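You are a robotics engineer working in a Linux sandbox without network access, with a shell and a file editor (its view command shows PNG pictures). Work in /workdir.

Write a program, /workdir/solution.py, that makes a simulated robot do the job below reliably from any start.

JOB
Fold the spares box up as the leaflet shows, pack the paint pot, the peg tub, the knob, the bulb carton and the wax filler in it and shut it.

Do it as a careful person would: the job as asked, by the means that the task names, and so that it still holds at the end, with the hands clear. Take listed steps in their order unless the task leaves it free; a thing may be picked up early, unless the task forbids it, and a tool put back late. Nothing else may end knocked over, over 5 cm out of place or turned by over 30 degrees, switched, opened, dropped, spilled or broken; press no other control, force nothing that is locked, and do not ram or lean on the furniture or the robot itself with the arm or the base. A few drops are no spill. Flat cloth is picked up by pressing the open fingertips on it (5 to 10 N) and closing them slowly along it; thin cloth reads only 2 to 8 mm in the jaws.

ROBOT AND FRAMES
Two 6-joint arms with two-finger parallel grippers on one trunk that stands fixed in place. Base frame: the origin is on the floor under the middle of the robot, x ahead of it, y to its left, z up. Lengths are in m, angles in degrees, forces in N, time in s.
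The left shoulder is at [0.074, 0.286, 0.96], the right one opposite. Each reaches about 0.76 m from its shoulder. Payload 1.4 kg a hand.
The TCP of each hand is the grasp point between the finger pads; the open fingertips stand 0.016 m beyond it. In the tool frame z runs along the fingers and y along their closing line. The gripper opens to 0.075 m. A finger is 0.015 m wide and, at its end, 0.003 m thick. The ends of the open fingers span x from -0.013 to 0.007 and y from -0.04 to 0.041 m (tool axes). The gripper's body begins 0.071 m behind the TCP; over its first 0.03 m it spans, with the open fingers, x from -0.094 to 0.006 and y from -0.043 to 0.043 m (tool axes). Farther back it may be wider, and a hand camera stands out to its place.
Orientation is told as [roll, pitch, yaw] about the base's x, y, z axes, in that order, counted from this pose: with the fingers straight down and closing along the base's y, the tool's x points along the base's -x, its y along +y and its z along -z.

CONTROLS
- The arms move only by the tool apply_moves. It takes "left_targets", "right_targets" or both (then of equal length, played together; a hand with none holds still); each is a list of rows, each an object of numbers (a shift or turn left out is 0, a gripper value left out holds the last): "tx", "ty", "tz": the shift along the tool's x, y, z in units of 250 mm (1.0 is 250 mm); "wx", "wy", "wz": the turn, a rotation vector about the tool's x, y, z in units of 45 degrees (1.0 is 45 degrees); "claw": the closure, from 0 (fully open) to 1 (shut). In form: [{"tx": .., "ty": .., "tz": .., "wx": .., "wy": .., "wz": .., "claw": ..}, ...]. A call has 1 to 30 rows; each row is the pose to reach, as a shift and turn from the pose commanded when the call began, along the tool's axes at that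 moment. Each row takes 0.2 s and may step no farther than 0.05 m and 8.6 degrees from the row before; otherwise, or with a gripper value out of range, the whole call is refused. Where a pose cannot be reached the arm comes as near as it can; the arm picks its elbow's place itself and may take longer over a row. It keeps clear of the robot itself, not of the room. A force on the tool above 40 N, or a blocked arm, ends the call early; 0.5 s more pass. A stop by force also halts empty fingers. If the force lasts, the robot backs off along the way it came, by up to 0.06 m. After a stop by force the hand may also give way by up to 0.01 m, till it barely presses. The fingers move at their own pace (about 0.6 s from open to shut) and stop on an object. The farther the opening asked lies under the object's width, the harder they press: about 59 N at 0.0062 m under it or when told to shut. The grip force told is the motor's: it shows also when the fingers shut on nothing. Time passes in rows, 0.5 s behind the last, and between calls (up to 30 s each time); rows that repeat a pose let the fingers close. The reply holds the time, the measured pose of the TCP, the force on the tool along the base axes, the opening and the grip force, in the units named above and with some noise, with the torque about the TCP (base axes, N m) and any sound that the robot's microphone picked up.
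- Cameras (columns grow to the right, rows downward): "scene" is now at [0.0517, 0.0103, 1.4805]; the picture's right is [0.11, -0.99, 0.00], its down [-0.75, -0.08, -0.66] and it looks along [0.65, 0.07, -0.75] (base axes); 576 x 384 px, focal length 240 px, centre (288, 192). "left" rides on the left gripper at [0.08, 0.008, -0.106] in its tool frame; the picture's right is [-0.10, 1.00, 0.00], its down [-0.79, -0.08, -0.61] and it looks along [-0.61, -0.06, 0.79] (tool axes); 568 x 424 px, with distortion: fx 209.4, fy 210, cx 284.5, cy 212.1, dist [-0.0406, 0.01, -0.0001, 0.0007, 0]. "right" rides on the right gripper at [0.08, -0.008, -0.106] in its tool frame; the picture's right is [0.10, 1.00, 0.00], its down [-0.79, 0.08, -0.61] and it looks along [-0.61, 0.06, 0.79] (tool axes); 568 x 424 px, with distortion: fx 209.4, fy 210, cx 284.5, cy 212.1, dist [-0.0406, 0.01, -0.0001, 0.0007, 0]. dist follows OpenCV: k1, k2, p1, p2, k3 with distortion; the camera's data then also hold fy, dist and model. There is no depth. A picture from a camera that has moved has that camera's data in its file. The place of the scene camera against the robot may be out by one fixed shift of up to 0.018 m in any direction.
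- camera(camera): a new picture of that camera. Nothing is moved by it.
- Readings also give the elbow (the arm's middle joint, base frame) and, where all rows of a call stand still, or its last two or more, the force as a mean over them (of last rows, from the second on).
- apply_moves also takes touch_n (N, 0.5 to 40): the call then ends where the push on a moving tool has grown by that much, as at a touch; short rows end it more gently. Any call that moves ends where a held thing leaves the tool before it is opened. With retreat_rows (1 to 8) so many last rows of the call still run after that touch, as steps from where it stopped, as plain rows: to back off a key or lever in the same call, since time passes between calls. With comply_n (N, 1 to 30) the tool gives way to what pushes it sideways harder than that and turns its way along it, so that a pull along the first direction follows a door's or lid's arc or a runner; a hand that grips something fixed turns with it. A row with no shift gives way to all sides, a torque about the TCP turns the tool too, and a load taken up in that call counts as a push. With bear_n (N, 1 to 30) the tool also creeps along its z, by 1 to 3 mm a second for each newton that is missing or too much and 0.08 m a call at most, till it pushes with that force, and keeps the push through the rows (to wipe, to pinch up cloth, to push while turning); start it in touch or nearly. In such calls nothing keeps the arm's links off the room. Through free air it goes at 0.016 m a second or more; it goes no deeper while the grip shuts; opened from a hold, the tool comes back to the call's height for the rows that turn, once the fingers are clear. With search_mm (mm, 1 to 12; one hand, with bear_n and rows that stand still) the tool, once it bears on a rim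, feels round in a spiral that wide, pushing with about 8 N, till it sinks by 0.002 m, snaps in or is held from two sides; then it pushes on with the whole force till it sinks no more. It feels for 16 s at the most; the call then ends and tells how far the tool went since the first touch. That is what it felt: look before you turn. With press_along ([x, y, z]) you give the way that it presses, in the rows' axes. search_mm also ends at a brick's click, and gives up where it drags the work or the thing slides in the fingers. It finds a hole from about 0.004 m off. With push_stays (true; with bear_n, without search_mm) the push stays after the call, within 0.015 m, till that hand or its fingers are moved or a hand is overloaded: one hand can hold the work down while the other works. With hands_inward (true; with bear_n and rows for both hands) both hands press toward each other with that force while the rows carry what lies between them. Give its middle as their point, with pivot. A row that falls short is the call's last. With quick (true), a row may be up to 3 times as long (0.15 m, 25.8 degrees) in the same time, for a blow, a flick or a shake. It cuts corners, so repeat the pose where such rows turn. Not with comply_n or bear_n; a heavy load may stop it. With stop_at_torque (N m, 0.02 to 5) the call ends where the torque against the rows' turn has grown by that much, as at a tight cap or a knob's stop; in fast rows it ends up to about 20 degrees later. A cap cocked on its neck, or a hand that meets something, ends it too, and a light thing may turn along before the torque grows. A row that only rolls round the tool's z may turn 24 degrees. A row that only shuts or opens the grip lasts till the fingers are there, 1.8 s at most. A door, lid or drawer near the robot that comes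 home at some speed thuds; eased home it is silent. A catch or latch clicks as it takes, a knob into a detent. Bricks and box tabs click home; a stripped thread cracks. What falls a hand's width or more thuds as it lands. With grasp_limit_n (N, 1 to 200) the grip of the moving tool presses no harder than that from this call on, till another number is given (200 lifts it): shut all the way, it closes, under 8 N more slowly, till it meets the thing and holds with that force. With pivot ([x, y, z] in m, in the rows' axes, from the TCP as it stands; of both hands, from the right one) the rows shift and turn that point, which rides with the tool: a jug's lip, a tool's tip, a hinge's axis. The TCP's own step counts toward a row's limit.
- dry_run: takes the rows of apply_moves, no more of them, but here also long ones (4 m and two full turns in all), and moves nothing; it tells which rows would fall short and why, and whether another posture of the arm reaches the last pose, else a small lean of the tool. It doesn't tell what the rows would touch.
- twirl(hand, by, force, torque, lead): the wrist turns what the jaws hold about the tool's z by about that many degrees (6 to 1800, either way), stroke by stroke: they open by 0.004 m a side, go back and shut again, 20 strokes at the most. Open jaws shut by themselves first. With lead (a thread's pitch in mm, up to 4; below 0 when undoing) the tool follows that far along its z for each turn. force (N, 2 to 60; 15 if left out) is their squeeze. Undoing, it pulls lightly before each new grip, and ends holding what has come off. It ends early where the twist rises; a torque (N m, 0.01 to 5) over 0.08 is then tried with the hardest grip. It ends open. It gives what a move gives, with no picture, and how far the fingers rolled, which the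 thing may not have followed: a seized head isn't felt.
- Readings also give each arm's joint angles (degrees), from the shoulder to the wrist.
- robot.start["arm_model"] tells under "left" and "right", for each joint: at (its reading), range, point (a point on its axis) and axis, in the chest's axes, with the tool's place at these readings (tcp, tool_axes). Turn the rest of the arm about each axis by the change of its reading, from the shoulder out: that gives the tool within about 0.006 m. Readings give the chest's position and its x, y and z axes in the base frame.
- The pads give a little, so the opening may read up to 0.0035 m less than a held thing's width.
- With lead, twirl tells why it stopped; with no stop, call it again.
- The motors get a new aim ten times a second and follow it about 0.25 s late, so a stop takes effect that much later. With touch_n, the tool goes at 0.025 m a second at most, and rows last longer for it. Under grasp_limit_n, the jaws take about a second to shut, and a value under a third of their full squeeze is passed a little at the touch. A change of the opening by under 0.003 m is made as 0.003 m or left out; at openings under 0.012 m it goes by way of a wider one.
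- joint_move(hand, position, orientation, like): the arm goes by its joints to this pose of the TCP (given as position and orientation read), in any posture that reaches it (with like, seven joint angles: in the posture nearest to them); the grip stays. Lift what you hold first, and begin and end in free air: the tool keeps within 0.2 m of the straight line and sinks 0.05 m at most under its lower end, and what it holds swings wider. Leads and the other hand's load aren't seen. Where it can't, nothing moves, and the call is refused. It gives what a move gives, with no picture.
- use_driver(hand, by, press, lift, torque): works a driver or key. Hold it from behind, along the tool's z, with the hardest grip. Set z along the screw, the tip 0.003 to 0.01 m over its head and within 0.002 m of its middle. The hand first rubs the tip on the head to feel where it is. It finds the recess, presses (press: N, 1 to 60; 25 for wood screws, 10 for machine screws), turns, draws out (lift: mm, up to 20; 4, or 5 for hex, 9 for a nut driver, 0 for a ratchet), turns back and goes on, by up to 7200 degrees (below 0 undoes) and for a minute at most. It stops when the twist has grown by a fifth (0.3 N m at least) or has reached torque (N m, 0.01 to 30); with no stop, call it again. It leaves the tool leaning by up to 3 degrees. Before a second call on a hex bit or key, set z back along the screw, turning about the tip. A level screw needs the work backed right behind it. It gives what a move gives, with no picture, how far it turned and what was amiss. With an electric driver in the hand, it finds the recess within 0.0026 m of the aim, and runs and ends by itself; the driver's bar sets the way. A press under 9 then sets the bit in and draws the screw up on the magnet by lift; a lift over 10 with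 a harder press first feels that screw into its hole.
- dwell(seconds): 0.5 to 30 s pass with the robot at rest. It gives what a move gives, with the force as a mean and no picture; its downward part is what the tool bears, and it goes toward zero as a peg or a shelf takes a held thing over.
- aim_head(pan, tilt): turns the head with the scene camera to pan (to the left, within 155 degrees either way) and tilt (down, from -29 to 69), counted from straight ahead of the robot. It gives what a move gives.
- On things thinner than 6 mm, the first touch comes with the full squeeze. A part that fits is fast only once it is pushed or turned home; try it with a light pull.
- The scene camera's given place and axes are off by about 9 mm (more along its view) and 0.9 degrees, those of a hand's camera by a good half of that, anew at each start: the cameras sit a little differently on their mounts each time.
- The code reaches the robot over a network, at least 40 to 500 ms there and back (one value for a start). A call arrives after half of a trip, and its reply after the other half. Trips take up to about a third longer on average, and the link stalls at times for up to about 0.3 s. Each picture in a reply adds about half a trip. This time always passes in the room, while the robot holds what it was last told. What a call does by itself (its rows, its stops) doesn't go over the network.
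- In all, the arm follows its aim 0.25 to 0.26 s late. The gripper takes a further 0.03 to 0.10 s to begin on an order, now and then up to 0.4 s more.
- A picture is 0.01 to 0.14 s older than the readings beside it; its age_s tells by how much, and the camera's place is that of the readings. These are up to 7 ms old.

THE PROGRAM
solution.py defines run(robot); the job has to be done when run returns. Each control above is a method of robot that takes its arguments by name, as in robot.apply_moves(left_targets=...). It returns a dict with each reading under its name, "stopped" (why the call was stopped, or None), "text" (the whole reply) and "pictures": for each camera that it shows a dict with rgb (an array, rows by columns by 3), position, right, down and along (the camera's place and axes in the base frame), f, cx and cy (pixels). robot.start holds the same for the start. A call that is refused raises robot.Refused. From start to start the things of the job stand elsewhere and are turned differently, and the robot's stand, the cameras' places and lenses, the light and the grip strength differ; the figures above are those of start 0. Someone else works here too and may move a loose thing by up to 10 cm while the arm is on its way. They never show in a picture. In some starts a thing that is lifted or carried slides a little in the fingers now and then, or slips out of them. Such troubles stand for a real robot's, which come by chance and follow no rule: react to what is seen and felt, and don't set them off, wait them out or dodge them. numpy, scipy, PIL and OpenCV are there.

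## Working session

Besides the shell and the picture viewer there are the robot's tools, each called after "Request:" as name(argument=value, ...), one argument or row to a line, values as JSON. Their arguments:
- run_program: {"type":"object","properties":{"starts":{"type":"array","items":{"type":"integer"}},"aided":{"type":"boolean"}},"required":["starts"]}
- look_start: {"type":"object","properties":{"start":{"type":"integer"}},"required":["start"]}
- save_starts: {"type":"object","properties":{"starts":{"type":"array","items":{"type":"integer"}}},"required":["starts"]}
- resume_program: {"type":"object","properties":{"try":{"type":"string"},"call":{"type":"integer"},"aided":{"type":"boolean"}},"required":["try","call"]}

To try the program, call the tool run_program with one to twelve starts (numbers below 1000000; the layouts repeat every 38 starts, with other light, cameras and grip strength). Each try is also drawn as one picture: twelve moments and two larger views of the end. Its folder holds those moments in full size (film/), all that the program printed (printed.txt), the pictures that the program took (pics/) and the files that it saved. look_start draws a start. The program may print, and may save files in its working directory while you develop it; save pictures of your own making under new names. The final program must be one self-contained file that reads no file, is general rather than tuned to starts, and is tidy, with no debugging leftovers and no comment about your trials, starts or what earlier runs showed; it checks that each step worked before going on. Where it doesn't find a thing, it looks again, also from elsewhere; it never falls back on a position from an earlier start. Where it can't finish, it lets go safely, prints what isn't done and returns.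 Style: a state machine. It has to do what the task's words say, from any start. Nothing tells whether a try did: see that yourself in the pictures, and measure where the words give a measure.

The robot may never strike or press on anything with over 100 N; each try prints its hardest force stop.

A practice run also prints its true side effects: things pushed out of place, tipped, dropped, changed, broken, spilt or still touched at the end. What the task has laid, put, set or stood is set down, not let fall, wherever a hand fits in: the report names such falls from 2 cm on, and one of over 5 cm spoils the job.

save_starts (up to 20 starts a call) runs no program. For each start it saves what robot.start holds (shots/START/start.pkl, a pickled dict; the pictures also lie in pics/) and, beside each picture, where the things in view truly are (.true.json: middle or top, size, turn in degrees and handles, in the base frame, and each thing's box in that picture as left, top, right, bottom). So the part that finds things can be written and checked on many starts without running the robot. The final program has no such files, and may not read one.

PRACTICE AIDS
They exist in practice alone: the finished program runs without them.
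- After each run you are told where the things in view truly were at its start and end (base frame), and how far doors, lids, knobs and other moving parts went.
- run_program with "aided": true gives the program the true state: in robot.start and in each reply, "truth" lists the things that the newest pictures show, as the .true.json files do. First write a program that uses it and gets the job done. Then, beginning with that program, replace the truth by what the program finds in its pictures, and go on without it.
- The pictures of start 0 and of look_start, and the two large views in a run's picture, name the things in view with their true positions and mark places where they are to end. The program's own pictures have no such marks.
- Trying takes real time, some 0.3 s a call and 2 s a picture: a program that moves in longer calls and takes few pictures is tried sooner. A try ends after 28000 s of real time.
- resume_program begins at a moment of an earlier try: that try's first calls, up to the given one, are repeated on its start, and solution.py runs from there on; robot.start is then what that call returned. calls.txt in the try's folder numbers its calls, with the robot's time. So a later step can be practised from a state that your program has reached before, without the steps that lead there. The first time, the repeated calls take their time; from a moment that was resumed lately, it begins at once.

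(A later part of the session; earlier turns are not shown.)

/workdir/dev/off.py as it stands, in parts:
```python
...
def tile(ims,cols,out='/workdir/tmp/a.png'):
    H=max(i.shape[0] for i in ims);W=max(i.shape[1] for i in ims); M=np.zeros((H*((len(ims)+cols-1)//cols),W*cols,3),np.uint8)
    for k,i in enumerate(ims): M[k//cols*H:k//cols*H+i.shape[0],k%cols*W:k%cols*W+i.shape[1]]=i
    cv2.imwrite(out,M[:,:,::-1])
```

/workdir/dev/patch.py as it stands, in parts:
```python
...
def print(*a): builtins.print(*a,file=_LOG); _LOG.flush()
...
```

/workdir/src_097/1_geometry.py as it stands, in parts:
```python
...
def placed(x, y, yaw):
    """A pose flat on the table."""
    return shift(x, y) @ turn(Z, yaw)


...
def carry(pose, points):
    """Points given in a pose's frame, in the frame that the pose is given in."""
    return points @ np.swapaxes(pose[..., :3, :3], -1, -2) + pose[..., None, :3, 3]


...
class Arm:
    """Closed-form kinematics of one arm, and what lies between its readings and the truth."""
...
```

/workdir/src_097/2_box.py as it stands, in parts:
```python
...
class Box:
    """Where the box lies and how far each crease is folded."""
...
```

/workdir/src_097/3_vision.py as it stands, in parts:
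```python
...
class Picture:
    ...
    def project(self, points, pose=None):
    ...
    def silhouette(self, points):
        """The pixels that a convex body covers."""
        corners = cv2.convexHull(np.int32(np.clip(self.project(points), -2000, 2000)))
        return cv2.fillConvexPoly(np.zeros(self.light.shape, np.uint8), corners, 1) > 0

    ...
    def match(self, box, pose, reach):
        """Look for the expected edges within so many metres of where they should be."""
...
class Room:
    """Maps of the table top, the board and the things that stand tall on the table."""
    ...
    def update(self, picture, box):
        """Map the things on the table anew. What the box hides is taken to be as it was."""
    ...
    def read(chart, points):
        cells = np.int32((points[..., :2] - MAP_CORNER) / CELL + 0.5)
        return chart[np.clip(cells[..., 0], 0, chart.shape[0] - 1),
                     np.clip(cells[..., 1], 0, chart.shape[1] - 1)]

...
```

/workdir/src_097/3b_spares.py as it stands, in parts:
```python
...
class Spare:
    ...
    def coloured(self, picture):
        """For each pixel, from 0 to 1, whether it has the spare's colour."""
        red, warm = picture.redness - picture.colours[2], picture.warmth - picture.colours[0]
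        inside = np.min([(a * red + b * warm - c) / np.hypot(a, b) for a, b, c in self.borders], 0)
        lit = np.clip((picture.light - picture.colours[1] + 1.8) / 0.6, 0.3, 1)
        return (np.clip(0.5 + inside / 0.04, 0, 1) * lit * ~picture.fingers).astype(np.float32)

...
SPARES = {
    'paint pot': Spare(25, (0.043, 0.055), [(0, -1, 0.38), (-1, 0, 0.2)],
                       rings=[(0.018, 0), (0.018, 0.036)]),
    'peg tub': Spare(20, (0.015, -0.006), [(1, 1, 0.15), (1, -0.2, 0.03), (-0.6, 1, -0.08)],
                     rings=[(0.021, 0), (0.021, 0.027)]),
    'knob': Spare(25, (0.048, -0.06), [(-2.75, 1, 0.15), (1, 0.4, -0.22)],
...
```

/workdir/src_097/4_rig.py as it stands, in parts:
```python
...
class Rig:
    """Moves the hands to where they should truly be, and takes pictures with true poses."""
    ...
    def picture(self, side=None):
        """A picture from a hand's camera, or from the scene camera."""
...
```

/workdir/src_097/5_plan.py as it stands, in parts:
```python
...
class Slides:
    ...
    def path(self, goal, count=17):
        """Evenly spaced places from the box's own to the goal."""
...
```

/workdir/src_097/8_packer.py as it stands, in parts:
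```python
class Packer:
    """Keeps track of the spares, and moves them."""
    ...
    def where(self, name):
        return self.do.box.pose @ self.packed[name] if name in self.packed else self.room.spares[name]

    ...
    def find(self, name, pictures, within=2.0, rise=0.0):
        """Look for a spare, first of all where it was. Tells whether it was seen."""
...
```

```bash
cd /workdir && sed -n '/== back wall/,$p' runs/097_start84/log.txt | cut -c1-170 | head -40; cat src/5b_packplan.py src/8_packer.py
```

```text
== back wall #649 t=1446 (0.378 0.258 -16.6) -1 20 0 0.04
 inspect #685 (0.389 0.269 -12.7) err -4 1 -0.3  IW=99 BW=41 LBE=85 
== pack #685 t=1515
  knob L room 20 worth 52 head -30 tilt 38 -8 (0.544 -0.096 4.9) -> (0.038 -0.060 45.0)
  not seen knob 1 1 #689
 inspect #696 (0.389 0.269 -12.7) err -5 3 -0.1   
== pack #696 t=1542
  knob L room 20 worth 52 head -45 tilt 38 -8 (0.543 -0.097 6.1) -> (0.038 -0.060 45.0)
  not seen knob 1 1 #700
 inspect #707 (0.389 0.269 -12.7) err -5 2 -0.1   
== pack #707 t=1567
  knob L room 20 worth 52 head -45 tilt 38 -8 (0.543 -0.096 7.1) -> (0.038 -0.060 45.0)
  not seen knob 1 1 #711
 inspect #718 (0.389 0.269 -12.7) err -5 2 -0.3   
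== pack #718 t=1592
  knob L room 20 worth 52 head -30 tilt 38 -8 (0.544 -0.096 4.5) -> (0.038 -0.060 45.0)
  not seen knob 1 1 #722
 inspect #729 (0.389 0.269 -12.7) err -5 2 -0.2   
== pack #729 t=1618
  knob L room 20 worth 52 head -45 tilt 38 -8 (0.544 -0.097 12.5) -> (0.038 -0.060 45.0)
  not seen knob 1 1 #733
 inspect #740 (0.389 0.269 -12.7) err -5 2 -0.2   
== pack #740 t=1642
  knob L room 20 worth 52 head -45 tilt 38 -8 (0.543 -0.097 9.2) -> (0.038 -0.060 45.0)
  not seen knob 1 1 #744
 inspect #751 (0.389 0.269 -12.7) err -5 2 -0.1   
== pack #751 t=1667
  knob L room 20 worth 52 head -30 tilt 38 -8 (0.544 -0.097 6.2) -> (0.038 -0.060 45.0)
  not seen knob 1 1 #755
 inspect #762 (0.389 0.269 -12.7) err -5 2 -0.1   
== pack #762 t=1692
  knob L room 20 worth 52 head -45 tilt 38 -8 (0.543 -0.097 11.3) -> (0.038 -0.060 45.0)
  not seen knob 1 1 #766
 inspect #773 (0.389 0.269 -12.7) err -5 1 -0.1   
== pack #773 t=1717
  knob L room 20 worth 52 head -45 tilt 38 -8 (0.544 -0.097 17.4) -> (0.038 -0.060 45.0)
  not seen knob 1 1 #777
 inspect #784 (0.389 0.269 -12.7) err -5 2 -0.3   
== pack #784 t=1742
  knob L room 20 worth 52 head -30 tilt 38 -8 (0.543 -0.096 4.9) -> (0.038 -0.060 45.0)
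# ---------------------------------------------------------------------------------------------
# Planning the packing
# ---------------------------------------------------------------------------------------------

HOLDS = list(itertools.product((10, 0, 20, -15, 30, 38, 45, 52), (0, 10, -10)))  # pitch and lean
HEADINGS = np.arange(-180, 180, 15.0)
OVER_WALL = 0.075  # how high a spare's underside is carried
INSIDE = np.array([[-0.048, -0.088], [0.066, 0.088]])  # what the lid's flap and wings leave free
Transfer = collections.namedtuple('Transfer', 'worth room side heading hold goal')


def reach_into_box(do, side, pitch, heading):
    """What packing asks of the box's place: a hand gets to each spare's slot."""
    for spare in SPARES.values():
        pose = shift(*spare.slot) @ turn(Z, heading * spare.round) @ spare.hold(pitch, 0)
        do.move(side, [raised(pose, OVER_WALL), pose])


def free_slots(name, taken):
    """Free poses for a spare in the box frame, the nearest to its own slot first, and their costs."""
    spare = SPARES[name]
    offsets = np.array(list(itertools.product(span(-0.1, 0.1, 0.005), span(-0.16, 0.16, 0.01), (0, 90))))
    costs = abs(offsets) @ [0.1, 0.1, 5e-5 + spare.round]
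    poses = raised(placed(*(offsets + [*spare.slot, 0]).T), CARD)
    hull = carry(poses, spare.hull)
    free = ((hull[..., :2] > INSIDE[0]) & (hull[..., :2] < INSIDE[1])).all((-1, -2)) & (costs < 1)
    for other, pose in taken.items():
        free[free] = SPARES[other].clearance(pose, hull[free], 0) > 0.006
    order = np.flatnonzero(free)[costs[free].argsort()]
    return poses[order], costs[order]


class PackPlan:
    """How one spare gets from where it stands into the box, or else to a handier spot."""

    def __init__(self, planner, box, packed, name):
        self.planner, self.box, self.packed = planner, box, packed
        self.name, self.spare = name, SPARES[name]
        self.start = planner.room.spares[name]
        self.room = copy.copy(planner.room)
        self.room.spares = ({other: pose for other, pose in planner.room.spares.items() if other != name}
                            | {other: box.pose @ pose for other, pose in packed.items()})
        self.holds = np.array([self.spare.hold(*hold) for hold in HOLDS])
        self.hold_costs = abs(np.array(HOLDS) - [10, 0]) @ [1e-4, 4e-4]

    def hand_room(self, side, poses, gap):
        """The room of a hand that comes down to each pose; fingers need less than the rest."""
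        room = self.planner.arms[side].reach(np.stack([poses, raised(poses, OVER_WALL)]))[1].min(0)
        alive, hand = room > 0, hand_balls(gap)
        middles, radii = carry(poses[alive], hand[:, :3]), hand[:, 3]
        fingers = np.arange(len(hand)) < 2 * len(FINGER_BALLS)
        middles[..., fingers, 2] = np.maximum(middles[..., fingers, 2], 0.018) + 0.004
        body = self.planner.arm_room(side, poses[alive], parked_pose(-side), HAND_BALLS)
        off_table = (middles[..., 2] - radii)[..., ~fingers].min(-1)
        radii = radii - 0.008 * fingers
        room[alive] = np.min([room[alive], body, off_table, self.box.clearance(middles, radii),
                              self.room.clearance(middles, radii)], 0)
        return np.minimum(room, AMPLE - 0.008)

    def slots(self):
        """Poses in the box that leave room for the spares to come, and their costs."""
        def leaves_room(pose):
            taken = self.packed | {self.name: pose}
            for name in sorted(SPARES.keys() - taken.keys(), key=lambda name: -SPARES[name].length):
                poses = free_slots(name, taken)[0]
                if not len(poses):
                    return False
                taken[name] = poses[0]
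            return True

        poses, costs = free_slots(self.name, self.packed)
        some = [k for k in range(len(poses)) if k < 3 or k % (1 + len(poses) // 14) == 0]
        some = [k for k in some if leaves_room(poses[k])] or some
        return self.box.pose @ poses[some], costs[some]

    def spots(self, side):
        """Free poses on the table from which this arm can pack, and their costs."""
        points = MAP_POINTS[54:130:6, ::6].reshape(-1, 3)
        free = np.minimum(Room.read(self.room.on_table, points) - 0.02, Room.read(self.room.to_board, points))
        for things in (self.room, self.box):
            free = np.minimum(free, things.clearance(points[:, None] + 0.03 * Z, np.zeros(1)) * 1.6)
        far = norm(points - self.planner.arms[side].foot * [1, 1, 0], axis=1)
        costs = 0.15 * np.maximum(abs(far - 0.37) - 0.05, 0) + 0.01 * norm(points - self.start[:3, 3], axis=1)
        costs[(free < 0.047) | (self.box.clearance(points[:, None], np.zeros(1)) < 0.06)] = 1
        order = costs.argsort()[:16:2]
        return shift(*points[order].T), costs[order]

    def best(self, side, goals, costs, headings):
        """The best transfer by this arm to one of these poses, turned by one of these headings."""
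        askew = abs(wrap(HEADINGS, 180)) * (not self.spare.round)
        picks = self.hand_room(side, self.start @ turn(Z, HEADINGS)[:, None] @ self.holds, self.spare.gap)
        pick_worth = picks - np.where(askew > 46, 1, 2e-4 * askew)[:, None]
        pick_worth += 0.01 * self.planner.arms[side].reach(self.start @ turn(Z, HEADINGS) @ self.holds[0])[1][:, None]
        holds = np.argsort(self.hold_costs - pick_worth.max(0))[:8]
        goals = (goals[:, None] @ turn(Z, headings)).reshape(-1, 4, 4)
        lays = self.hand_room(side, goals[:, None] @ self.holds[holds], self.spare.width + 0.012)
        lay_worth = lays - np.repeat(costs, len(headings))[:, None]
        lay_worth += 0.01 * self.planner.arms[side].reach(goals @ self.holds[0])[1][:, None]
        plans = []
        for column, hold in enumerate(holds):
            pick, lay = pick_worth[:, hold].argmax(), lay_worth[:, column].argmax()
            room = min(picks[pick, hold], lays[lay, column])
            worth = pick_worth[pick, hold] + lay_worth[lay, column] + room - self.hold_costs[hold]
            plans.append(Transfer(worth, room, side, HEADINGS[pick], self.holds[hold], goals[lay]))
        return max(plans, key=lambda plan: plan.worth)

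    def into_box(self, side):
        slots = self.slots()
        if not len(slots[0]):
            raise Setback('there is no room left in the box')
        return self.best(side, *slots, HEADINGS if self.spare.round else np.array([0.0, 180.0]))

    def nearer(self, side, packer):
        return self.best(side, *self.spots(packer), HEADINGS)


def next_transfer(planner, box, packed, packer):
    """The spare to move next and how: straight into the box if any can go there with ease."""
    names = sorted(planner.room.spares, key=lambda name: norm(
        planner.room.spares[name][:2, 3] - planner.arms[packer].foot[:2]))
    plans, options = {name: PackPlan(planner, box, packed, name) for name in names}, []
    for direct in (True, False):
        for name, side in itertools.product(names, (packer, -packer)):
            transfer = plans[name].into_box(side) if direct else plans[name].nearer(side, packer)
            if direct or norm((transfer.goal - plans[name].start)[:2, 3]) > 0.08:
                options.append((name, transfer))
                if transfer.room > ENOUGH and transfer.worth > 2.5 * ENOUGH:
                    return options[-1]
    return max(options, key=lambda option: option[1].worth)


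class Packer:
    """Keeps track of the spares, and moves them."""

    def __init__(self, do):
        self.do, self.rig, self.room = do, do.rig, do.planner.room
        self.packed = {}  # their poses in the box frame
        self.last_known = dict.fromkeys(SPARES, MAP_POINTS[self.room.board].mean(0))

    def where(self, name):
        return self.do.box.pose @ self.packed[name] if name in self.packed else self.room.spares[name]

    def missing(self):
        return [name for name in SPARES if name not in self.packed | self.room.spares]

    def forget(self, name, last_known):
        self.packed.pop(name, None)
        self.room.spares.pop(name, None)
        self.last_known[name] = last_known

    def note(self, name, pose):
        self.forget(name, pose[:3, 3])
        if in_box(self.do.box, pose[None, :3, 3])[0]:
            self.packed[name] = inv(self.do.box.pose) @ pose
        else:
            self.room.spares[name] = pose

    def find(self, name, pictures, within=2.0, rise=0.0):
        """Look for a spare, first of all where it was. Tells whether it was seen."""
        spare, room = SPARES[name], self.room
        last = self.where(name)[:3, 3] if name in self.packed else self.last_known[name]
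        away = norm((MAP_POINTS - last)[..., :2], axis=-1)
        likely = (room.on_table > 0) & (room.to_tall > 0.02) | (room.to_board < 0.02)
        weights = (likely & (away < within) & (MAP_POINTS[..., 0] > BEAM_FRONT)) / (1 + (away / 0.15) ** 2)
        floors = np.where(in_box(self.do.box, MAP_POINTS), CARD, room.board * BOARD_HEIGHT)
        pose, share = spare.fit(pictures, spare.search(pictures, floors, weights), rise)
        if share > SEEN_SHARE:
            self.note(name, pose)
        return share > SEEN_SHARE

    def take_stock(self, pictures):
        """See where each spare is now. One counts as packed only while it is seen in the box."""
        for name in SPARES:
            seen = any(self.find(name, [picture], 0.14) for picture in pictures)
            if name in self.packed and not seen:
                self.forget(name, self.where(name)[:3, 3])

    def search_views(self):
        """Hands and their poses from which to see the table, the nearest to the missing first."""
        views = [(side, turn(Z, -side * bearing, arm.foot) @ shift(arm.foot[0] + out, arm.foot[1], 0.2)
                  @ leaning(side, pitch=pitch))
                 for side, arm in self.rig.arms.items() for bearing in range(-20, 61, 20)
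                 for out, pitch in ((0.33, 0), (0.5, 30))]
        views = [(side, view) for side, view in views
                 if self.do.planner.arm_room(side, view, parked_pose(-side)) > ENOUGH]
        last = self.last_known[self.missing()[0]]
        return sorted(views, key=lambda view: norm(view[1][:3, 3] - last))

    def look_closely(self, name, side, grasp):
        """See a spare from beside and from above the grasp. Tells whether it was seen."""
        above = raised(backed(grasp, 0.02), 0.065)
        aside = raised(above, 0.03) @ shift(y=np.array([0.09, -0.09, 0.05, -0.05]))
        room = self.do.planner.arm_room(side, aside, parked_pose(-side))
        balls = hand_balls(FULL_GAP)
        room = np.minimum(room, self.do.box.clearance(carry(aside, balls[:, :3]), balls[:, 3]))
        pictures = []
        for view in (aside[np.minimum(room, ENOUGH).argmax()], above):
            self.do.travel(side, view, FULL_GAP)
            pictures.append(self.rig.picture(side))
        planned = self.where(name)
        if not self.find(name, pictures[1:], 0.14):
            return False
        return norm((self.where(name) - planned)[:2, 3]) > 0.04 or self.find(name, pictures, 0.03, 0.018)

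    def holds(self, side, spare):
        return 0.55 * spare.width < self.rig.gap(side) < spare.width + 0.006

    def set_down(self, side, spare, pose):
        """Lower a spare till it stands, let go and rise."""
        rig = self.rig
        rig.move(side, [raised(pose, 0.015)], step=0.012)
        for depth in span(0, 0.028, 0.004):
            rig.move(side, [raised(pose, -depth)], step=0.005)
            height = rig.pose(side)[2, 3] - pose[2, 3]
            if height > 0.005 - depth:
                break
        rig.move(side, [raised(pose, height - 0.002)])
        rig.jaws(side, rig.gap(side) + 0.014, spare.squeeze)
        rig.move(side, [raised(pose, OVER_WALL)], step=0.015)

    def transfer(self, name, plan):
        """Move a spare as planned, unless a close look shows that it stands otherwise."""
        rig, spare, side, planned = self.rig, SPARES[name], plan.side, self.where(name)
        if not self.look_closely(name, side, planned @ turn(Z, plan.heading) @ plan.hold):
            self.forget(name, planned[:3, 3])
            return
        seen = self.where(name)
        turned = wrap(place_of(seen)[2] - place_of(planned)[2], 180) * (not spare.round)
        if norm((seen - planned)[:2, 3]) > 0.025 or abs(turned) > 20:
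            return
        grasp = shift(*seen[:3, 3]) @ turn(Z, place_of(planned)[2] + turned + plan.heading) @ plan.hold
        lifted = raised(grasp, OVER_WALL - seen[2, 3])
        rig.move(side, [raised(grasp, 0.045)], spare.gap)
        rig.move(side, [grasp, grasp], step=0.01)
        rig.jaws(side, 0.0, spare.squeeze)
        if not self.holds(side, spare):
            raise Setback(f'the jaws missed the {name}')
        goal, box = plan.goal, self.do.box
        load = np.c_[carry(inv(plan.hold), spare.hull[::2]), np.zeros(len(spare.hull[::2]))]
        self.forget(name, seen[:3, 3])
        try:
            rig.move(side, [lifted], step=0.012)
            self.do.travel(side, raised(goal @ plan.hold, OVER_WALL), load=load)
            if in_box(box, goal[None, :3, 3])[0]:
                self.do.look(side)
                goal = self.do.box.pose @ inv(box.pose) @ goal
            self.set_down(side, spare, goal @ plan.hold)
            self.note(name, goal)
        except Setback:
            self.forget(name, rig.pose(side)[:3, 3])
            rig.wait(1)
            if self.holds(side, spare) and rig.grip_force(side) > 3:
                rig.move(side, [raised(rig.pose(side), max(0, lifted[2, 3] - rig.pose(side)[2, 3]))])
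                self.do.travel(side, lifted, load=load)
                self.set_down(side, spare, grasp)
                self.note(name, seen)
            raise
```

```bash
cd /workdir
dev/pic 097_start84 685,688-689 -c 3 -s 0.9; cat src/3b_spares.py
```

```text
# ---------------------------------------------------------------------------------------------
# The spares
# ---------------------------------------------------------------------------------------------

SEEN_SHARE = 0.45  # so much of a spare's top has to show its colour


class Spare:
    """A spare's shape, the grip that it stands, its place in the box and its colour.

    Its frame is the middle of its underside, with x along its length. Each border (a, b, c) of
    its colour asks for a * redness + b * warmth > c, both counted from those of the card.
    """

    def __init__(self, squeeze, slot, borders, rings=None, size=None):
        self.squeeze, self.slot, self.borders, self.round = squeeze, slot, borders, bool(rings)
        if rings:
            self.hull = np.array([(radius * cos, radius * sin, height) for radius, height in rings
                                  for cos, sin in map(cos_sin, range(0, 360, 30))])
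        else:
            self.hull = size * np.array(list(itertools.product((-0.5, 0, 0.5), (-0.5, 0.5), (0, 1))))
        self.length, self.width, self.height = np.ptp(self.hull, axis=0)
        self.gap = min(FULL_GAP, self.width + 0.038)

    def clearance(self, pose, middles, radii):
        """How far balls (..., balls, 3) are from the spare at this pose."""
        local = carry(inv(pose), middles)
        corner = self.round * self.width / 2
        beside = abs(local[..., :2]) - [self.length / 2 - corner, self.width / 2 - corner]
        beside = np.maximum(norm(np.maximum(beside, 0), axis=-1) - corner, 0)
        return (np.hypot(beside, np.maximum(local[..., 2] - self.height, 0)) - radii).min(-1)

    def coloured(self, picture):
        """For each pixel, from 0 to 1, whether it has the spare's colour."""
        red, warm = picture.redness - picture.colours[2], picture.warmth - picture.colours[0]
        inside = np.min([(a * red + b * warm - c) / np.hypot(a, b) for a, b, c in self.borders], 0)
        lit = np.clip((picture.light - picture.colours[1] + 1.8) / 0.6, 0.3, 1)
        return (np.clip(0.5 + inside / 0.04, 0, 1) * lit * ~picture.fingers).astype(np.float32)

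    def evidence(self, picture, pose):
        """For each pixel: 1 if it has the spare's colour, -1 if one from round about the spare."""
        own = self.coloured(picture)
        inner, outer = (picture.silhouette(carry(pose, self.hull + grown * np.sign(self.hull) * [1, 1, 0]))
                        for grown in (0.012, 0.035))
        bins = tuple(np.int32(np.clip(image / 0.015 + 50, 0, 149))
                     for image in (picture.redness, picture.warmth))
        around = outer & ~inner & ~picture.fingers & (own < 0.2)
        counts = np.zeros((150, 150), np.float32)
        np.add.at(counts, (bins[0][around], bins[1][around]), 1 / max(around.sum(), 1))
        usual = np.clip(cv2.GaussianBlur(counts, (0, 0), 1.3)[bins] / 0.0015, 0, 1)
        return ((own + (1 - own) * (0.5 - 1.5 * usual)) * ~picture.fingers).astype(np.float32)

    def search(self, pictures, floors, weights):
        """The likeliest pose, given maps of what the spare may stand on and of where to expect it."""
        chart = 0
        for picture in pictures:
            pixels = picture.project(MAP_POINTS + (floors + 0.75 * self.height)[..., None] * Z)
            chart = chart + sample(self.coloured(picture), pixels) * picture.shows(pixels)
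        chart = cv2.GaussianBlur(chart, (0, 0), 2) - 0.8 * cv2.GaussianBlur(chart, (0, 0), 7)
        best = (chart * weights).argmax()
        return shift(*MAP_POINTS.reshape(-1, 3)[best, :2], floors.flat[best])

    def fit(self, pictures, pose, rise=0.0):
        """The pose that suits the pictures, up to `rise` above or below this one, and how much
        of the spare's top has its colour there. The top counts twice: labels are lower down."""
        def totals(images):
            return [np.cumsum(image, 1, dtype=np.float32) for image in images]

        def pose_at(place):
            return raised(placed(*place[:3]), pose[2, 3] + rise * np.tanh(place[3]))

        def shares(row_sums, place, hull):
            points = carry(pose_at(place), hull)
            return np.array([picture.sum_over(sums, points)
                             for picture, sums in zip(pictures, row_sums)]) / areas

        def misfit(place):
            both = shares(evidence, place, self.hull) + shares(evidence, place, top)
            return 0.03 * place[3] ** 2 - np.average(both, weights=np.sqrt(areas))

        top = np.maximum(self.hull, [-1, -1, 0.65 * self.height])
        whole = totals(np.ones(picture.light.shape) for picture in pictures)
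        place, areas = np.r_[place_of(pose), 0.0], 1.0
        areas = np.maximum(shares(whole, place, top), 1)
        for _ in range(2):
            evidence = totals(self.evidence(picture, pose_at(place)) for picture in pictures)
            start = min((place + [0, 0, yaw, 0] for yaw in range(0, 180, 15)), key=misfit)
            simplex = start + np.vstack([np.zeros(4), np.diag([0.005, 0.005, 10, 0.3])])
            place = minimize(misfit, start, method='Nelder-Mead',
                             options=dict(initial_simplex=simplex, xatol=0.3, fatol=3e-4)).x
        own = totals(self.coloured(picture) for picture in pictures)
        return pose_at(place), shares(own, place, top).max()

    def hold(self, pitch, lean):
        """A hand's pose on the spare, its open fingertips just clear of what the spare stands on."""
        pose = leaning(LEFT, lean, pitch) @ shift(0.003, 0, 0.01)
        corners = np.array(list(itertools.product((0.007, -0.01), (self.gap / 2, -self.gap / 2), [0])))
        return raised(pose, 0.2 * self.height + 0.001 - carry(pose, corners)[:, 2].min())


SPARES = {
    'paint pot': Spare(25, (0.043, 0.055), [(0, -1, 0.38), (-1, 0, 0.2)],
                       rings=[(0.018, 0), (0.018, 0.036)]),
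    'peg tub': Spare(20, (0.015, -0.006), [(1, 1, 0.15), (1, -0.2, 0.03), (-0.6, 1, -0.08)],
                     rings=[(0.021, 0), (0.021, 0.027)]),
    'knob': Spare(25, (0.048, -0.06), [(-2.75, 1, 0.15), (1, 0.4, -0.22)],
                  rings=[(0.008, 0), (0.015, 0.017), (0.015, 0.022), (0.008, 0.028)]),
    'bulb carton': Spare(10, (-0.016, 0.055), [(-1, -0.2, 0.25), (0.3, 1, -0.36)],
                         size=(0.052, 0.034, 0.032)),
    'wax filler': Spare(12, (-0.011, -0.06), [(1, -1, 0.27), (1, 0, 0.0)],
                        size=(0.068, 0.022, 0.02))}
```

View /workdir/tmp/a.png

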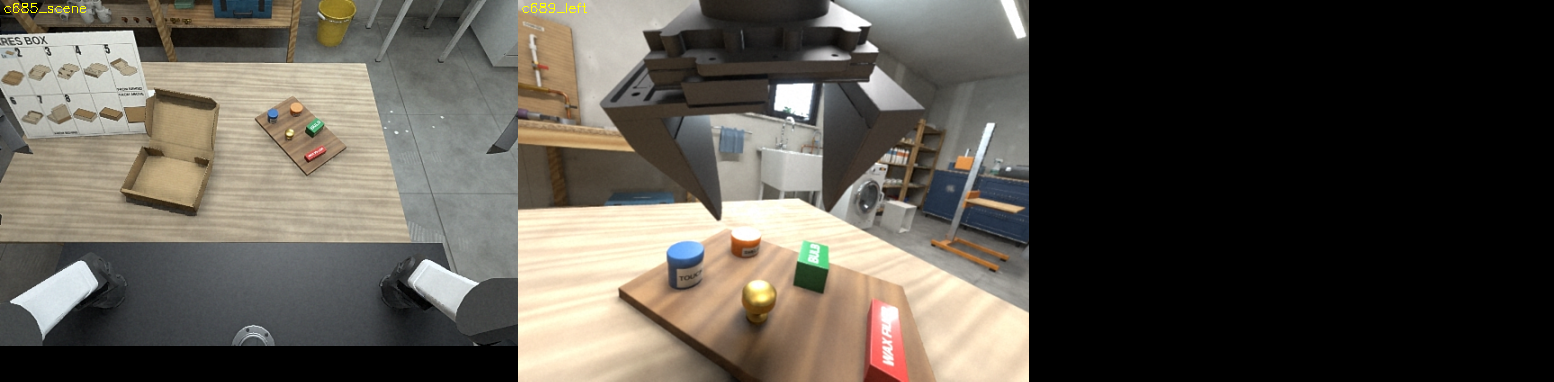

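```bash
cd /workdir && cat dev/off.py | head -60; sed -n '/^class Picture/,/^def /p' src/3_vision.py | head -120; ls runs/097_start84/pics | sed -n '150,156p'
```

```text
"""offline helpers: exec the program's source parts + load collected data"""
import glob, pickle, sys, time
for _f in sorted(glob.glob('/workdir/src/[0-9]*.py')): exec(compile(open(_f).read(),_f,'exec'))
np.set_printoptions(precision=4, suppress=True, linewidth=200)
RUNS={int(d.split('start')[1]):d for d in glob.glob('/workdir/runs/05[5-8]_*')}
def loadrun(d):
    out=pickle.load(open(d+'/data.pkl','rb')); fs=[f for f in sorted(glob.glob(d+'/pics/*.png')) if '000_' not in f]
    for o,f in zip(out,fs): o['pic']['rgb']=cv2.imread(f)[:,:,::-1]; o['file']=f
    return out
def told(d):
    T=shift(*(np.array(d['position'])-[0,0,.74])); T[:3,:3]=Rotation.from_matrix(np.array([d['right'],d['down'],d['along']]).T).as_matrix(); return T
def truebox(truth):
    b=next(t for t in truth if t['name']=='spares box'); return Box(placed(*b['centre'][:2],b['yaw']+90))
def tile(ims,cols,out='/workdir/tmp/a.png'):
    H=max(i.shape[0] for i in ims);W=max(i.shape[1] for i in ims); M=np.zeros((H*((len(ims)+cols-1)//cols),W*cols,3),np.uint8)
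    for k,i in enumerate(ims): M[k//cols*H:k//cols*H+i.shape[0],k%cols*W:k%cols*W+i.shape[1]]=i
    cv2.imwrite(out,M[:,:,::-1])
class Picture:
    """One picture, with its camera's pose in the work frame."""

    def __init__(self, data, pose, joints=None):
        self.pose, self.joints = pose, joints
        self.focal = np.array([data['f'], data.get('fy', data['f'])])
        self.centre = np.array([data['cx'], data['cy']])
        self.distortion = data.get('dist', [0.0] * 5)
        self.rgb = cv2.GaussianBlur(data['rgb'].astype(np.float32), (0, 0), 0.7)
        red, green, blue = np.moveaxis(np.log(self.rgb + 4), -1, 0)
        self.warmth, self.redness, self.light = green - blue, red - green, (red + green + blue) / 3
        self.colours = self.cardness = self.hidden = None
        self.fingers = np.zeros(self.light.shape, bool)

    def project(self, points, pose=None):
        local = carry(inv(self.pose if pose is None else pose), points)
        x, y = np.moveaxis(local[..., :2] / np.maximum(local[..., 2:], 1e-3), -1, 0)
        k1, k2, p1, p2, k3 = self.distortion
        r = np.minimum(x * x + y * y, 4)
        scale = 1 + r * (k1 + r * (k2 + r * k3))
        bent = np.stack([x * scale + 2 * p1 * x * y + p2 * (r + 2 * x * x),
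                         y * scale + p1 * (r + 2 * y * y) + 2 * p2 * x * y], -1)
        return self.centre + self.focal * bent

    def shows(self, pixels, border=4):
        return ((pixels > border) & (pixels < np.array(self.light.shape[::-1]) - border)).all(-1)

    def silhouette(self, points):
        """The pixels that a convex body covers."""
        corners = cv2.convexHull(np.int32(np.clip(self.project(points), -2000, 2000)))
        return cv2.fillConvexPoly(np.zeros(self.light.shape, np.uint8), corners, 1) > 0

    def sum_over(self, row_sums, points):
        """The sum of an image over a convex body's silhouette, from the sums along its rows."""
        corners = cv2.convexHull(self.project(points).astype(np.float32))[:, 0]
        sides = np.roll(corners, -1, 0) - corners
        along = corners[:, None] + sides[:, None] * (np.arange(8)[:, None] + 0.5) / 8 - [0.5, 0]
        return sample(row_sums, along).mean(1) @ sides[:, 1]

    def card_colours(self, blank):
        """The warmth, brightness and redness of the card, taken from the flat blank."""
        middle = np.array(list(itertools.product(span(-0.12, 0.26, 0.01), span(-0.08, 0.08, 0.01), [0])))
        pixels = self.project(carry(blank.pose, middle))
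        pixels = pixels[self.shows(pixels)]
        values = np.array([sample(image, pixels) for image in (self.warmth, self.light, self.redness)])
        return np.median(values[:, values[1] > np.percentile(values[1], 80) - 0.3], 1)

    def set_colours(self, colours):
        """Tell card from table, and mask what is neither. All things look warmer in the shade."""
        self.colours = colours
        shade = np.maximum(colours[1] - self.light, 0)
        cardness = (self.warmth - colours[0]) / CARD_WARMTH + 1 - shade
        self.cardness = np.clip(cardness, 0, 1).astype(np.float32)
        self.hidden = cv2.dilate(np.float32(cv2.blur(cardness, (3, 3)) < -0.95), np.ones((5, 5)))
        return self

    def expected_edges(self, box, pose):
        """The edges of the box that should show: card against table, or lit against shaded.
        Inner corners are left out, as shadows lie along them."""
        points, outward, normals = box.edges()
        eye = pose[:3, 3]
        distance = norm(points - eye, axis=1)
        sight = (points - eye) / distance[:, None]
        tangents = np.cross(outward, normals)
        across = unit(np.cross(sight, tangents))
        across *= np.sign(dot(across, outward) + 1e-9)[:, None]
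        corners = points + normals * np.sign(dot(across, normals))[:, None] * CARD / 2
        step = (CARD + 1.5 * distance / self.focal[0])[:, None]
        behind = box.first_hit(eye, corners + across * step)[0]
        faces, outline = box.frames()[behind], behind < 0
        lit = (np.sign(dot(faces[:, :3, 2], sight)) * faces[:, 2, 2]
               - np.sign(dot(normals, sight)) * normals[:, 2])
        apart = abs(dot(corners - faces[:, :3, 3], faces[:, :3, 2]) - CARD / 2)
        over_beam = points + (eye - points) * np.clip(BEAM_TOP / eye[2], 0, 1)
        visible = (((1 - box.first_hit(eye, points)[1]) * distance < 0.006)
                   & (np.minimum(points[:, 0], over_beam[:, 0]) > BEAM_FRONT + 0.025)
                   & self.shows(self.project(points, pose)) & (sight @ pose[:3, 2] > 0.3))
        keep = visible & (outline | (abs(lit) > 0.35) & (apart > 0.006))
        return (np.where(outline[:, None], corners, points)[keep], tangents[keep], across[keep],
                np.where(outline, 0, np.sign(lit))[keep], BLANK.edge_panels[keep])

    def match(self, box, pose, reach):
        """Look for the expected edges within so many metres of where they should be."""
        points, tangents, across, shading, panels = self.expected_edges(box, pose)
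        if not len(points):
            return None
        pixels = self.project(points, pose)
        slopes = np.stack([self.project(points + 1e-4 * axis, pose) - pixels
                           for axis in (X, Y, Z)], -1) / 1e-4
        normals = unit(np.einsum('nij,nj->ni', slopes, tangents))[:, ::-1] * [1, -1]
        normals *= np.sign(np.einsum('ni,nij,nj->n', normals, slopes, across))[:, None]
        slopes = np.einsum('ni,nij->nj', normals, slopes)
        window = np.clip(reach * norm(slopes, axis=1), 1.5, 30)
        half = int(window.max()) + 2
        steps = np.arange(-half - EDGE_WIDTH, half + EDGE_WIDTH + 1)
        lines = pixels[:, None] + normals[:, None] * steps[:, None]
        values = np.where(shading[:, None] == 0, sample(self.cardness, lines),
                          shading[:, None] * sample(self.light, lines) / 0.3).astype(np.float32)
        kernel = np.r_[[1.0] * EDGE_WIDTH, 0, [-1.0] * EDGE_WIDTH][None] / EDGE_WIDTH
        inner = slice(EDGE_WIDTH, -EDGE_WIDTH)
        hidden = cv2.filter2D(sample(self.hidden, lines), -1, abs(kernel))[:, inner] > 0.01
        response = cv2.filter2D(values, -1, kernel)[:, inner]
        before, peak, after = response[:, :-2], response[:, 1:-1], response[:, 2:]
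        found = np.where((peak >= before) & (peak >= after) & ~hidden[:, 1:-1],
                         np.clip(peak, 0, 1), 0)
        offsets = (np.arange(1 - half, half)
                   + 0.5 * (before - after) / np.minimum(before - 2 * peak + after, -1e-6))
        worth = found * np.exp(-0.5 * (np.clip(offsets, -99, 99) / window[:, None]) ** 2)
        best = np.arange(len(points)), worth.argmax(1)
        return dict(points=points, panels=panels, slopes=slopes, window=window,
                    offsets=offsets[best], found=(found[best] > 0.45) & (worth[best] > 0.05),
                    worth=worth[best], open=~hidden[:, half], outline=shading == 0)


def edge_jacobians(box, eye, match):
294_scene.png
310_right.json
310_right.png
312_left.json
312_left.png
314_scene.json
314_scene.png
```

```bash
cd /workdir && ls runs/097_start84/ runs/097_start84/pics | grep -v "^[0-9]*_\(left\|right\|scene\)\.\(png\|json\)" | head -20; cat runs/097_start84/pics/690_left.json | head -c 600; echo; grep -h "not seen\|missed\|  find " runs/09[7]*/log.txt runs/089*/log.txt | sed 's/#.*//' | grep -v "  find" | sort | uniq -c | sort -rn | head; cat tmp/c1.py | head -30
```

```text
runs/097_start84/:
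calls.txt
film
film.png
log.txt
looks.pkl
moves.pkl
piclist.txt
pics
printed.txt
solution.py
state_039.pkl
state_046.pkl
state_077.pkl
state_084.pkl
state_129.pkl
state_136.pkl
state_145.pkl
state_152.pkl
state_170.pkl

     43   not seen knob 1 None 
     35   not seen knob 1 1 
     32   not seen peg tub 1 None 
      4   not seen peg tub 1 1 
      2 Setback: the jaws missed the knob.
      1 Setback: the jaws missed the wax filler.
      1   not seen wax filler 1 -1 
      1   not seen knob 1 -1 
      1   not seen bulb carton 1 None 
exec(open('dev/bench.py').read())
def one(d):
    Ls=LOOKS(d,'inspect'); S,pl,box=state(d,int(sorted(glob.glob('runs/'+d+'/state_0*.pkl'))[0][-7:-4])); room=pl.room; out=d+': '; ims=[]
    T0=room.to_tall<0; B0=room.board; room.tall=T0; lastT,lastB=T0,B0
    for l in Ls:
        l['pics']=[p for p in l['pics'] if p['side'] is None][-1:]; p=pics(l)[0]; b=Box(*l['after'])
        room.update(p,b); near=(MAP_POINTS[...,0]<.85)&(abs(MAP_POINTS[...,1])<.5)
        def ch(a,b): return max(distance_to(b)[a&near].max(initial=0),0)*1e3,max(distance_to(a)[b&near].max(initial=0),0)*1e3
        t,bb=ch(room.tall,lastT),ch(room.board,lastB)
        if max(*t,*bb)>12:
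            out+='%s T+%.0f-%.0f B+%.0f-%.0f; '%(l['name'].split('#')[1],*t,*bb); im=mapview(room,[b],p,2); cv2.putText(im,d[9:]+'#'+l['name'].split('#')[1],(300,20),0,.6,(255,255,0),2); ims.append((max(*t,*bb),im))
        lastT,lastB=room.tall,room.board
    return out,ims
if __name__=='__main__':
    from multiprocessing import Pool
    with Pool(2) as p: R=p.map(one,[d[5:] for d in sorted(glob.glob('runs/'+sys.argv[1]))])
    print('\n'.join(r[0][:400] for r in R)); ims=[max(r[1],key=lambda e:e[0])[1] for r in R if r[1]]
    if ims: tile(ims[:9],3)cat: runs/097_start84/pics/690_left.json: No such file or directory
```

```bash
cd /workdir && cat dev/bench.py | head -50; grep -c . runs/097_start84/piclist.txt; grep -n "^68[5-9]" runs/097_start84/piclist.txt; ls runs/097_start84/pics | grep json | sed -n '1,5p;175,182p'; grep -H "not seen.* 1 -\?1 \|missed" runs/097*/log.txt runs/089*/log.txt | grep -v start84 | cut -c1-90
```

```text
"""offline looks: LOOKS(run glob, kind) -> list of dicts; pics(l) -> Pictures"""
exec(open('/workdir/dev/off.py').read())
import os
SHORT={'left side':'LS','right side':'RS','left front ear':'LFE','right front ear':'RFE','left back ear':'LBE','right back ear':'RBE','front wall':'FW','wall top':'WT','inner wall':'IW','back wall':'BW','lid':'LID','lid flap':'TK','left lid wing':'LW','right lid wing':'RW'}
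def LOOKS(pat,kind=None):
    out=[]
    for d in sorted(glob.glob('/workdir/runs/'+pat)):
        if not os.path.exists(d+'/looks.pkl'): continue
        n=len(open(d+'/piclist.txt').readlines())
        F=[f for f in sorted(glob.glob(d+'/pics/*.png'),key=lambda f:int(os.path.basename(f).split('_')[0])) if '/000_' not in f][-n:]
        last={}
        for l in pickle.load(open(d+'/looks.pkl','rb')):
            P,A,tilt=l['truth']; last=last|A
            if P is None or tilt>2 or kind and l['kind']!=kind: continue
            l['true']=Box(P,l['before'][1]|A); l['seen']=A; l['name']='%s#%d'%(d.split('/')[-1].replace('start','s'),l['pics'][-1]['call'])
            for p in l['pics']: p['file']=F[p['index']]
            out.append(l)
    return out
def pics(l):
    out=[]
    for p in l['pics']:
        q=Picture(dict(p,rgb=cv2.imread(p['file'])[:,:,::-1]),p['pose']); q.side=p['side']
        if p['side']:
            pose,gap,_=l['hands'][p['side']]
            for way in (1,-1): q.fingers|=q.silhouette(carry(pose,(FINGER_HULL+Y*gap/2)*[1,way,1]))
        out.append(q.set_colours(p['colours']))
    return out
def err(box,l):
    return (place_of(box.pose)-place_of(l['true'].pose))*[1e3,1e3,1],{k:box.angles[k]-v for k,v in l['seen'].items()}
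def errs(box,l,lim=5):
    d,a=err(box,l); return '%.0f %.0f %.1f '%tuple(d)+' '.join('%s=%.0f(%+.0f)'%(SHORT[k],l['seen'][k],v) for k,v in a.items() if abs(v)>lim)
def overlay(p,box,pose,size=520,reach=0.003,lines=True):
    px=p.project(box.edges()[0],pose); c=(px.min(0)+px.max(0))/2; r=np.ptp(px,axis=0).max()/2+8; s=size/2/r
    M=np.array([[s,0,size/2-s*c[0]],[0,s,size/2-s*c[1]]]); im=cv2.warpAffine(np.uint8(np.clip(p.rgb*150/np.exp(p.colours[1]),0,255)),M,(size,size),flags=cv2.INTER_CUBIC)
    m=p.match(box,pose,reach)
    if m is not None and lines:
        for q,f,o,out in zip(p.project(m['points'],pose)*s+M[:,2],m['found'],m['open'],m['outline']):
            cv2.circle(im,tuple(np.int32(q*8)),12,((0,255,0) if out else (0,255,255)) if f else (255,0,0) if o else (0,0,255),-1,cv2.LINE_AA,3)
    return im
def state(run,call):
    import zlib,types,__main__
    S=pickle.loads(zlib.decompress(open('/workdir/runs/%s/state_%03d.pkl'%(run,call),'rb').read()))
    rig=types.SimpleNamespace(**S['rig'],arms={s:Arm(s) for s in (1,-1)})
    for s in rig.arms: rig.arms[s].__dict__.update(S['arms'][s])
    room=Room.__new__(Room); room.__dict__=S['room']
    return S,Planner(rig,room),Box(*S['box'])
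def mapview(room,boxes=(),pic=None,s=4):
    im=np.uint8(np.clip(from_above(pic,pic.rgb),0,255)) if pic else np.full(MAP_POINTS.shape[:2]+(3,),200,np.uint8)
    im=cv2.resize(im,None,fx=s,fy=s); px=lambda P:np.int32(((P[:,:2]-MAP_CORNER)/CELL+.5)[:,::-1]*s)
    for m,c in ((room.board,(255,0,0)),(room.to_tall<0,(0,0,255)),(room.on_table>0,(0,160,0))):
262
172:685 scene
173:687 left
174:689 left
000_left.json
000_right.json
000_scene.json
005_scene.json
007_left.json
722_scene.json
724_left.json
726_left.json
729_right.json
731_left.json
733_scene.json
735_left.json
737_left.json
runs/097_start109/log.txt:  not seen knob 1 1 #47
runs/097_start109/log.txt:  not seen knob 1 1 #85
runs/097_start109/log.txt:  not seen knob 1 1 #137
runs/097_start109/log.txt:  not seen knob 1 1 #153
runs/097_start109/log.txt:  not seen knob 1 1 #194
runs/097_start109/log.txt:  not seen knob 1 1 #271
runs/097_start109/log.txt:  not seen knob 1 1 #314
runs/097_start109/log.txt:  not seen knob 1 1 #341
runs/097_start109/log.txt:  not seen knob 1 1 #373
runs/097_start109/log.txt:  not seen knob 1 1 #416
runs/097_start109/log.txt:  not seen knob 1 1 #434
runs/097_start109/log.txt:  not seen knob 1 1 #450
runs/097_start109/log.txt:  not seen knob 1 1 #527
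runs/097_start109/log.txt:  not seen knob 1 1 #573
runs/097_start109/log.txt:  not seen knob 1 1 #665
runs/097_start109/log.txt:  not seen knob 1 1 #698
runs/097_start76/log.txt:Setback: the jaws missed the knob.
runs/097_start85/log.txt:  not seen peg tub 1 1 #771
runs/097_start85/log.txt:  not seen peg tub 1 1 #782
runs/097_start85/log.txt:  not seen peg tub 1 1 #793
runs/097_start85/log.txt:  not seen peg tub 1 1 #804
runs/089_start45/log.txt:Setback: the jaws missed the knob.
runs/089_start61/log.txt:Setback: the jaws missed the wax filler.
runs/089_start64/log.txt:  not seen wax filler 1 -1 #867
runs/089_start74/log.txt:  not seen knob 1 -1 #869
runs/089_start74/log.txt:  not seen knob 1 1 #869
```

```bash
cd /workdir && cat > tmp/d1.py <<'E'
"""close looks at spares in pack phases -> tmp/close.pkl"""
exec(open('dev/bench.py').read())
import json,zlib,types
def load(run):
    d='runs/'+run; calls=[l.split() for l in open(d+'/piclist.txt')]
    F=[f for f in sorted(glob.glob(d+'/pics/*.png'),key=lambda f:int(os.path.basename(f).split('_')[0])) if '/000_' not in f][-len(calls):]
    return {int(c):(cam,f) for (c,cam),f in zip(calls,F)}
def mkpic(S,cam,f):
    data=json.load(open(f[:-3]+'json')); data=dict(data,rgb=cv2.imread(f)[:,:,::-1])
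    rig=Rig.__new__(Rig); rig.__dict__.update(S['rig']); rig.arms={s:Arm(s) for s in (1,-1)}
    for s in rig.arms: rig.arms[s].__dict__.update(S['arms'][s])
    rig.reading={'left_finger_gap':.075,'right_finger_gap':.075}; rig.robot=types.SimpleNamespace(camera=lambda camera:{'pictures':{camera:data}})
    return rig.picture({'left':1,'right':-1,'scene':None}[cam])
def cases(pat):
    for d in sorted(glob.glob('runs/'+pat)):
        run=d[5:]; L=open(d+'/log.txt').read().split('\n'); P=load(run); k=int(run.split('start')[1])%38; seen=collections.Counter()
        T={t['name']:t for f in glob.glob('shots/%d/pics/*.true.json'%k) for t in (lambda j:j if isinstance(j,list) else j['things'])(json.load(open(f)))}
        for a,b in zip(L,L[1:]):
            m=re.match(r'== pack #(\d+)',a); n=next((n for n in SPARES if b.startswith('  '+n+' ')),None)
            if not(m and n): continue
            c=int(m[1]); seen[n]+=1
            if seen[n]>3: continue
            S=pickle.loads(zlib.decompress(open(d+'/state_%03d.pkl'%c,'rb').read())); ps=[P[q] for q in sorted(P) if q>c][:2]
            if len(ps)<2 or ps[1][0]=='scene' or n not in T: continue
            true=placed(0,0,T[n]['yaw']); true[:3,3]=np.array(T[n]['centre'])-[0,0,.74+SPARES[n].height/2]; true=S['G']@true
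            yield dict(run=run,call=c,name=n,S=S,ps=ps,true=true)
def packer(S):
    room=Room.__new__(Room); room.__dict__=dict(S['room'],spares=dict(S['room']['spares'])); pk=Packer.__new__(Packer); pk.room=room; pk.packed=dict(S['packed']); pk.last_known=dict(S['last']); pk.do=types.SimpleNamespace(box=Box(*S['box'])); return pk
if __name__=='__main__':
    rows=[]
    for c in itertools.chain(cases('089*'),cases('097*')):
        n=c['name']; sp=SPARES[n]; pk=packer(c['S']); pics_=[mkpic(c['S'],*p) for p in c['ps']]
        if n not in pk.room.spares or norm((pk.where(n)-c['true'])[:2,3])>.03: continue
        shares=[]; f=sp.fit
        def g(*a): r=f(*a); shares.append(r[1]); return r
        sp.fit=g; ok=pk.find(n,pics_[1:],.14); e1=(pk.where(n)-c['true'])[:3,3]*1e3; ok2=pk.find(n,pics_,.03,.018); e2=(pk.where(n)-c['true'])[:3,3]*1e3; del sp.fit
        rows.append((n,c['run'],c['call'],shares,e1,e2))
    for n in SPARES:
        R=[r for r in rows if r[0]==n]; sh=np.array([r[3] for r in R]); e=np.array([r[5] for r in R])
        print(n,len(R),'share min %.2f med %.2f'%(sh.min(),np.median(sh)),'err med %.1f max %.1f'%(np.median(norm(e[:,:2],axis=1)),norm(e[:,:2],axis=1).max()),'dz',np.percentile(e[:,2],[0,50,100]).round(0))
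        for r in R:
            if min(r[3])<.55 or norm(r[5][:2])>6 or abs(r[5][2])>6: print('   ',r[1],r[2],np.round(r[3],2),np.int32(r[4]),np.int32(r[5]))
E
time python3 tmp/d1.py
```

```text
paint pot 17 share min 0.76 med 0.89 err med 2.5 max 5.3 dz [-1.  1.  4.]
peg tub 20 share min 0.19 med 1.00 err med 4.1 max 8.4 dz [-0.  4.  9.]
    089_start40 685 [1.09 0.85] [-6 -1  0] [-6 -1  0]
    089_start45 781 [1.09 1.11] [-6  0  0] [-4  6  9]
    089_start64 726 [0.96 1.07] [-3  0  0] [-6  2  4]
    097_start109 734 [1.  1.1] [1 0 0] [-2  0  7]
    097_start85 767 [0.19 0.96] [ 2 -2  0] [-3  0  3]
    097_start85 778 [0.21 0.93] [ 3 -2  0] [-3 -2  2]
    097_start85 789 [0.22 1.2 ] [ 2 -3  0] [-4  0  5]
    097_start86 803 [1.   1.09] [2 0 0] [-2 -2  6]
    097_start87 770 [1.03 1.06] [-2  0  0] [-6 -1  6]
    097_start89 842 [0.98 1.07] [2 3 0] [-2  1  7]
knob 20 share min 0.29 med 0.78 err med 3.7 max 7.1 dz [-0.  4.  8.]
    089_start62 680 [0.74 0.76] [ 0 -1  0] [-4 -2  7]
    097_start84 685 [0.32 0.32] [-2 -3  0] [-2 -3  0]
    097_start84 696 [0.29 0.29] [-3 -3  0] [-3 -3  0]
    097_start84 707 [0.33 0.33] [-3 -3  0] [-3 -3  0]
    097_start85 883 [0.74 0.78] [-1 -2  0] [-5 -4  5]
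    097_start89 772 [0.84 0.88] [1 0 0] [-2  0  6]
bulb carton 17 share min 0.68 med 0.94 err med 4.1 max 6.8 dz [-1.  2.  7.]
    097_start86 755 [0.68 1.1 ] [-2  2  0] [-3  5  1]
    097_start89 795 [1.06 1.02] [0 0 0] [-2  0  7]
wax filler 19 share min 0.35 med 0.97 err med 4.1 max 12.9 dz [-3.  2.  6.]
    089_start40 612 [0.78 1.19] [-4  0  0] [-6 -1  4]
    089_start43 921 [0.65 0.98] [-9 -8  0] [-7 -2  2]
    089_start64 863 [0.35 0.71] [ 3 -2  0] [-3  0  0]
    089_start64 874 [0.77 0.53] [-3 -3  0] [-2 -1 -1]
    097_start110 661 [0.8  0.98] [-6  9  0] [-7 10  1]
real	0m27.017s
user	0m26.380s
sys	0m0.250s
```

```bash
cd /workdir && cat > tmp/d2.py <<'E'
__name__='x'; exec(open('tmp/d1.py').read())
ims=[]
for pat,call in (('097_start84',685),('097_start85',767),('089_start64',863),('097_start76',None),('089_start45',None)):
    for c in cases(pat):
        if c['call']==call or call is None and c['name']=='knob':
            sp=SPARES[c['name']]
            for p in c['ps'][1:]:
                p=mkpic(c['S'],*p); m=p.silhouette(carry(c['true'],np.maximum(sp.hull,[-1,-1,.65*sp.height]))); u,v=np.int32(p.project(c['true'][None,:3,3]+sp.height/2*Z)[0])
                red,warm=p.redness-p.colours[2],p.warmth-p.colours[0]
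                print(pat,c['call'],c['name'],'red',np.percentile(red[m],[10,30,50,70,90]).round(2),'warm',np.percentile(warm[m],[10,30,50,70,90]).round(2),'light',np.percentile(p.light[m]-p.colours[1],[10,50,90]).round(2),'sat',(p.rgb[m].max(1)>245).mean().round(2),p.colours)
                M=np.array([[2.,0,130-2*u],[0,2,130-2*v]]); ims.append(np.vstack([cv2.warpAffine(np.uint8(p.rgb),M,(260,260)),cv2.warpAffine(np.uint8(np.dstack([sp.coloured(p)*255]*2+[m*120])),M,(260,260))]))
tile(ims,7)
E
python3 tmp/d2.py
```

```text
097_start84 685 knob red [-0.07  0.    0.11  0.14  0.32] warm [-0.1   0.24  0.39  0.45  0.72] light [-1.29 -0.36  0.08] sat 0.35 [0.2451 5.4221 0.0741]
097_start85 767 peg tub red [0.24 0.25 0.26 0.28 0.57] warm [-0.02 -0.    0.01  0.04  0.69] light [-1.6  -0.44 -0.22] sat 0.0 [0.3206 5.1069 0.2096]
089_start64 863 wax filler red [-0.11 -0.04  0.03  0.27  0.93] warm [-0.3  -0.3  -0.28 -0.17  0.01] light [-1.55  0.05  0.26] sat 0.48 [0.291  5.2573 0.161 ]
097_start76 633 knob red [-0.02  0.06  0.08  0.1   0.2 ] warm [0.14 0.4  0.45 0.53 0.69] light [-1.51 -0.87 -0.18] sat 0.06 [0.3098 5.2828 0.1563]
097_start76 651 knob red [0.07 0.07 0.08 0.08 0.09] warm [-0.02 -0.01  0.01  0.01  0.02] light [-0.36 -0.3  -0.22] sat 0.0 [0.3098 5.2828 0.1563]
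089_start45 740 knob red [-0.05  0.03  0.05  0.08  0.16] warm [0.11 0.34 0.42 0.47 0.56] light [-1.16 -0.52  0.04] sat 0.09 [0.2923 5.2025 0.161 ]
089_start45 758 knob red [0.06 0.07 0.08 0.08 0.09] warm [-0.02 -0.01  0.    0.01  0.02] light [-0.33 -0.26 -0.2 ] sat 0.0 [0.2923 5.2025 0.161 ]
```

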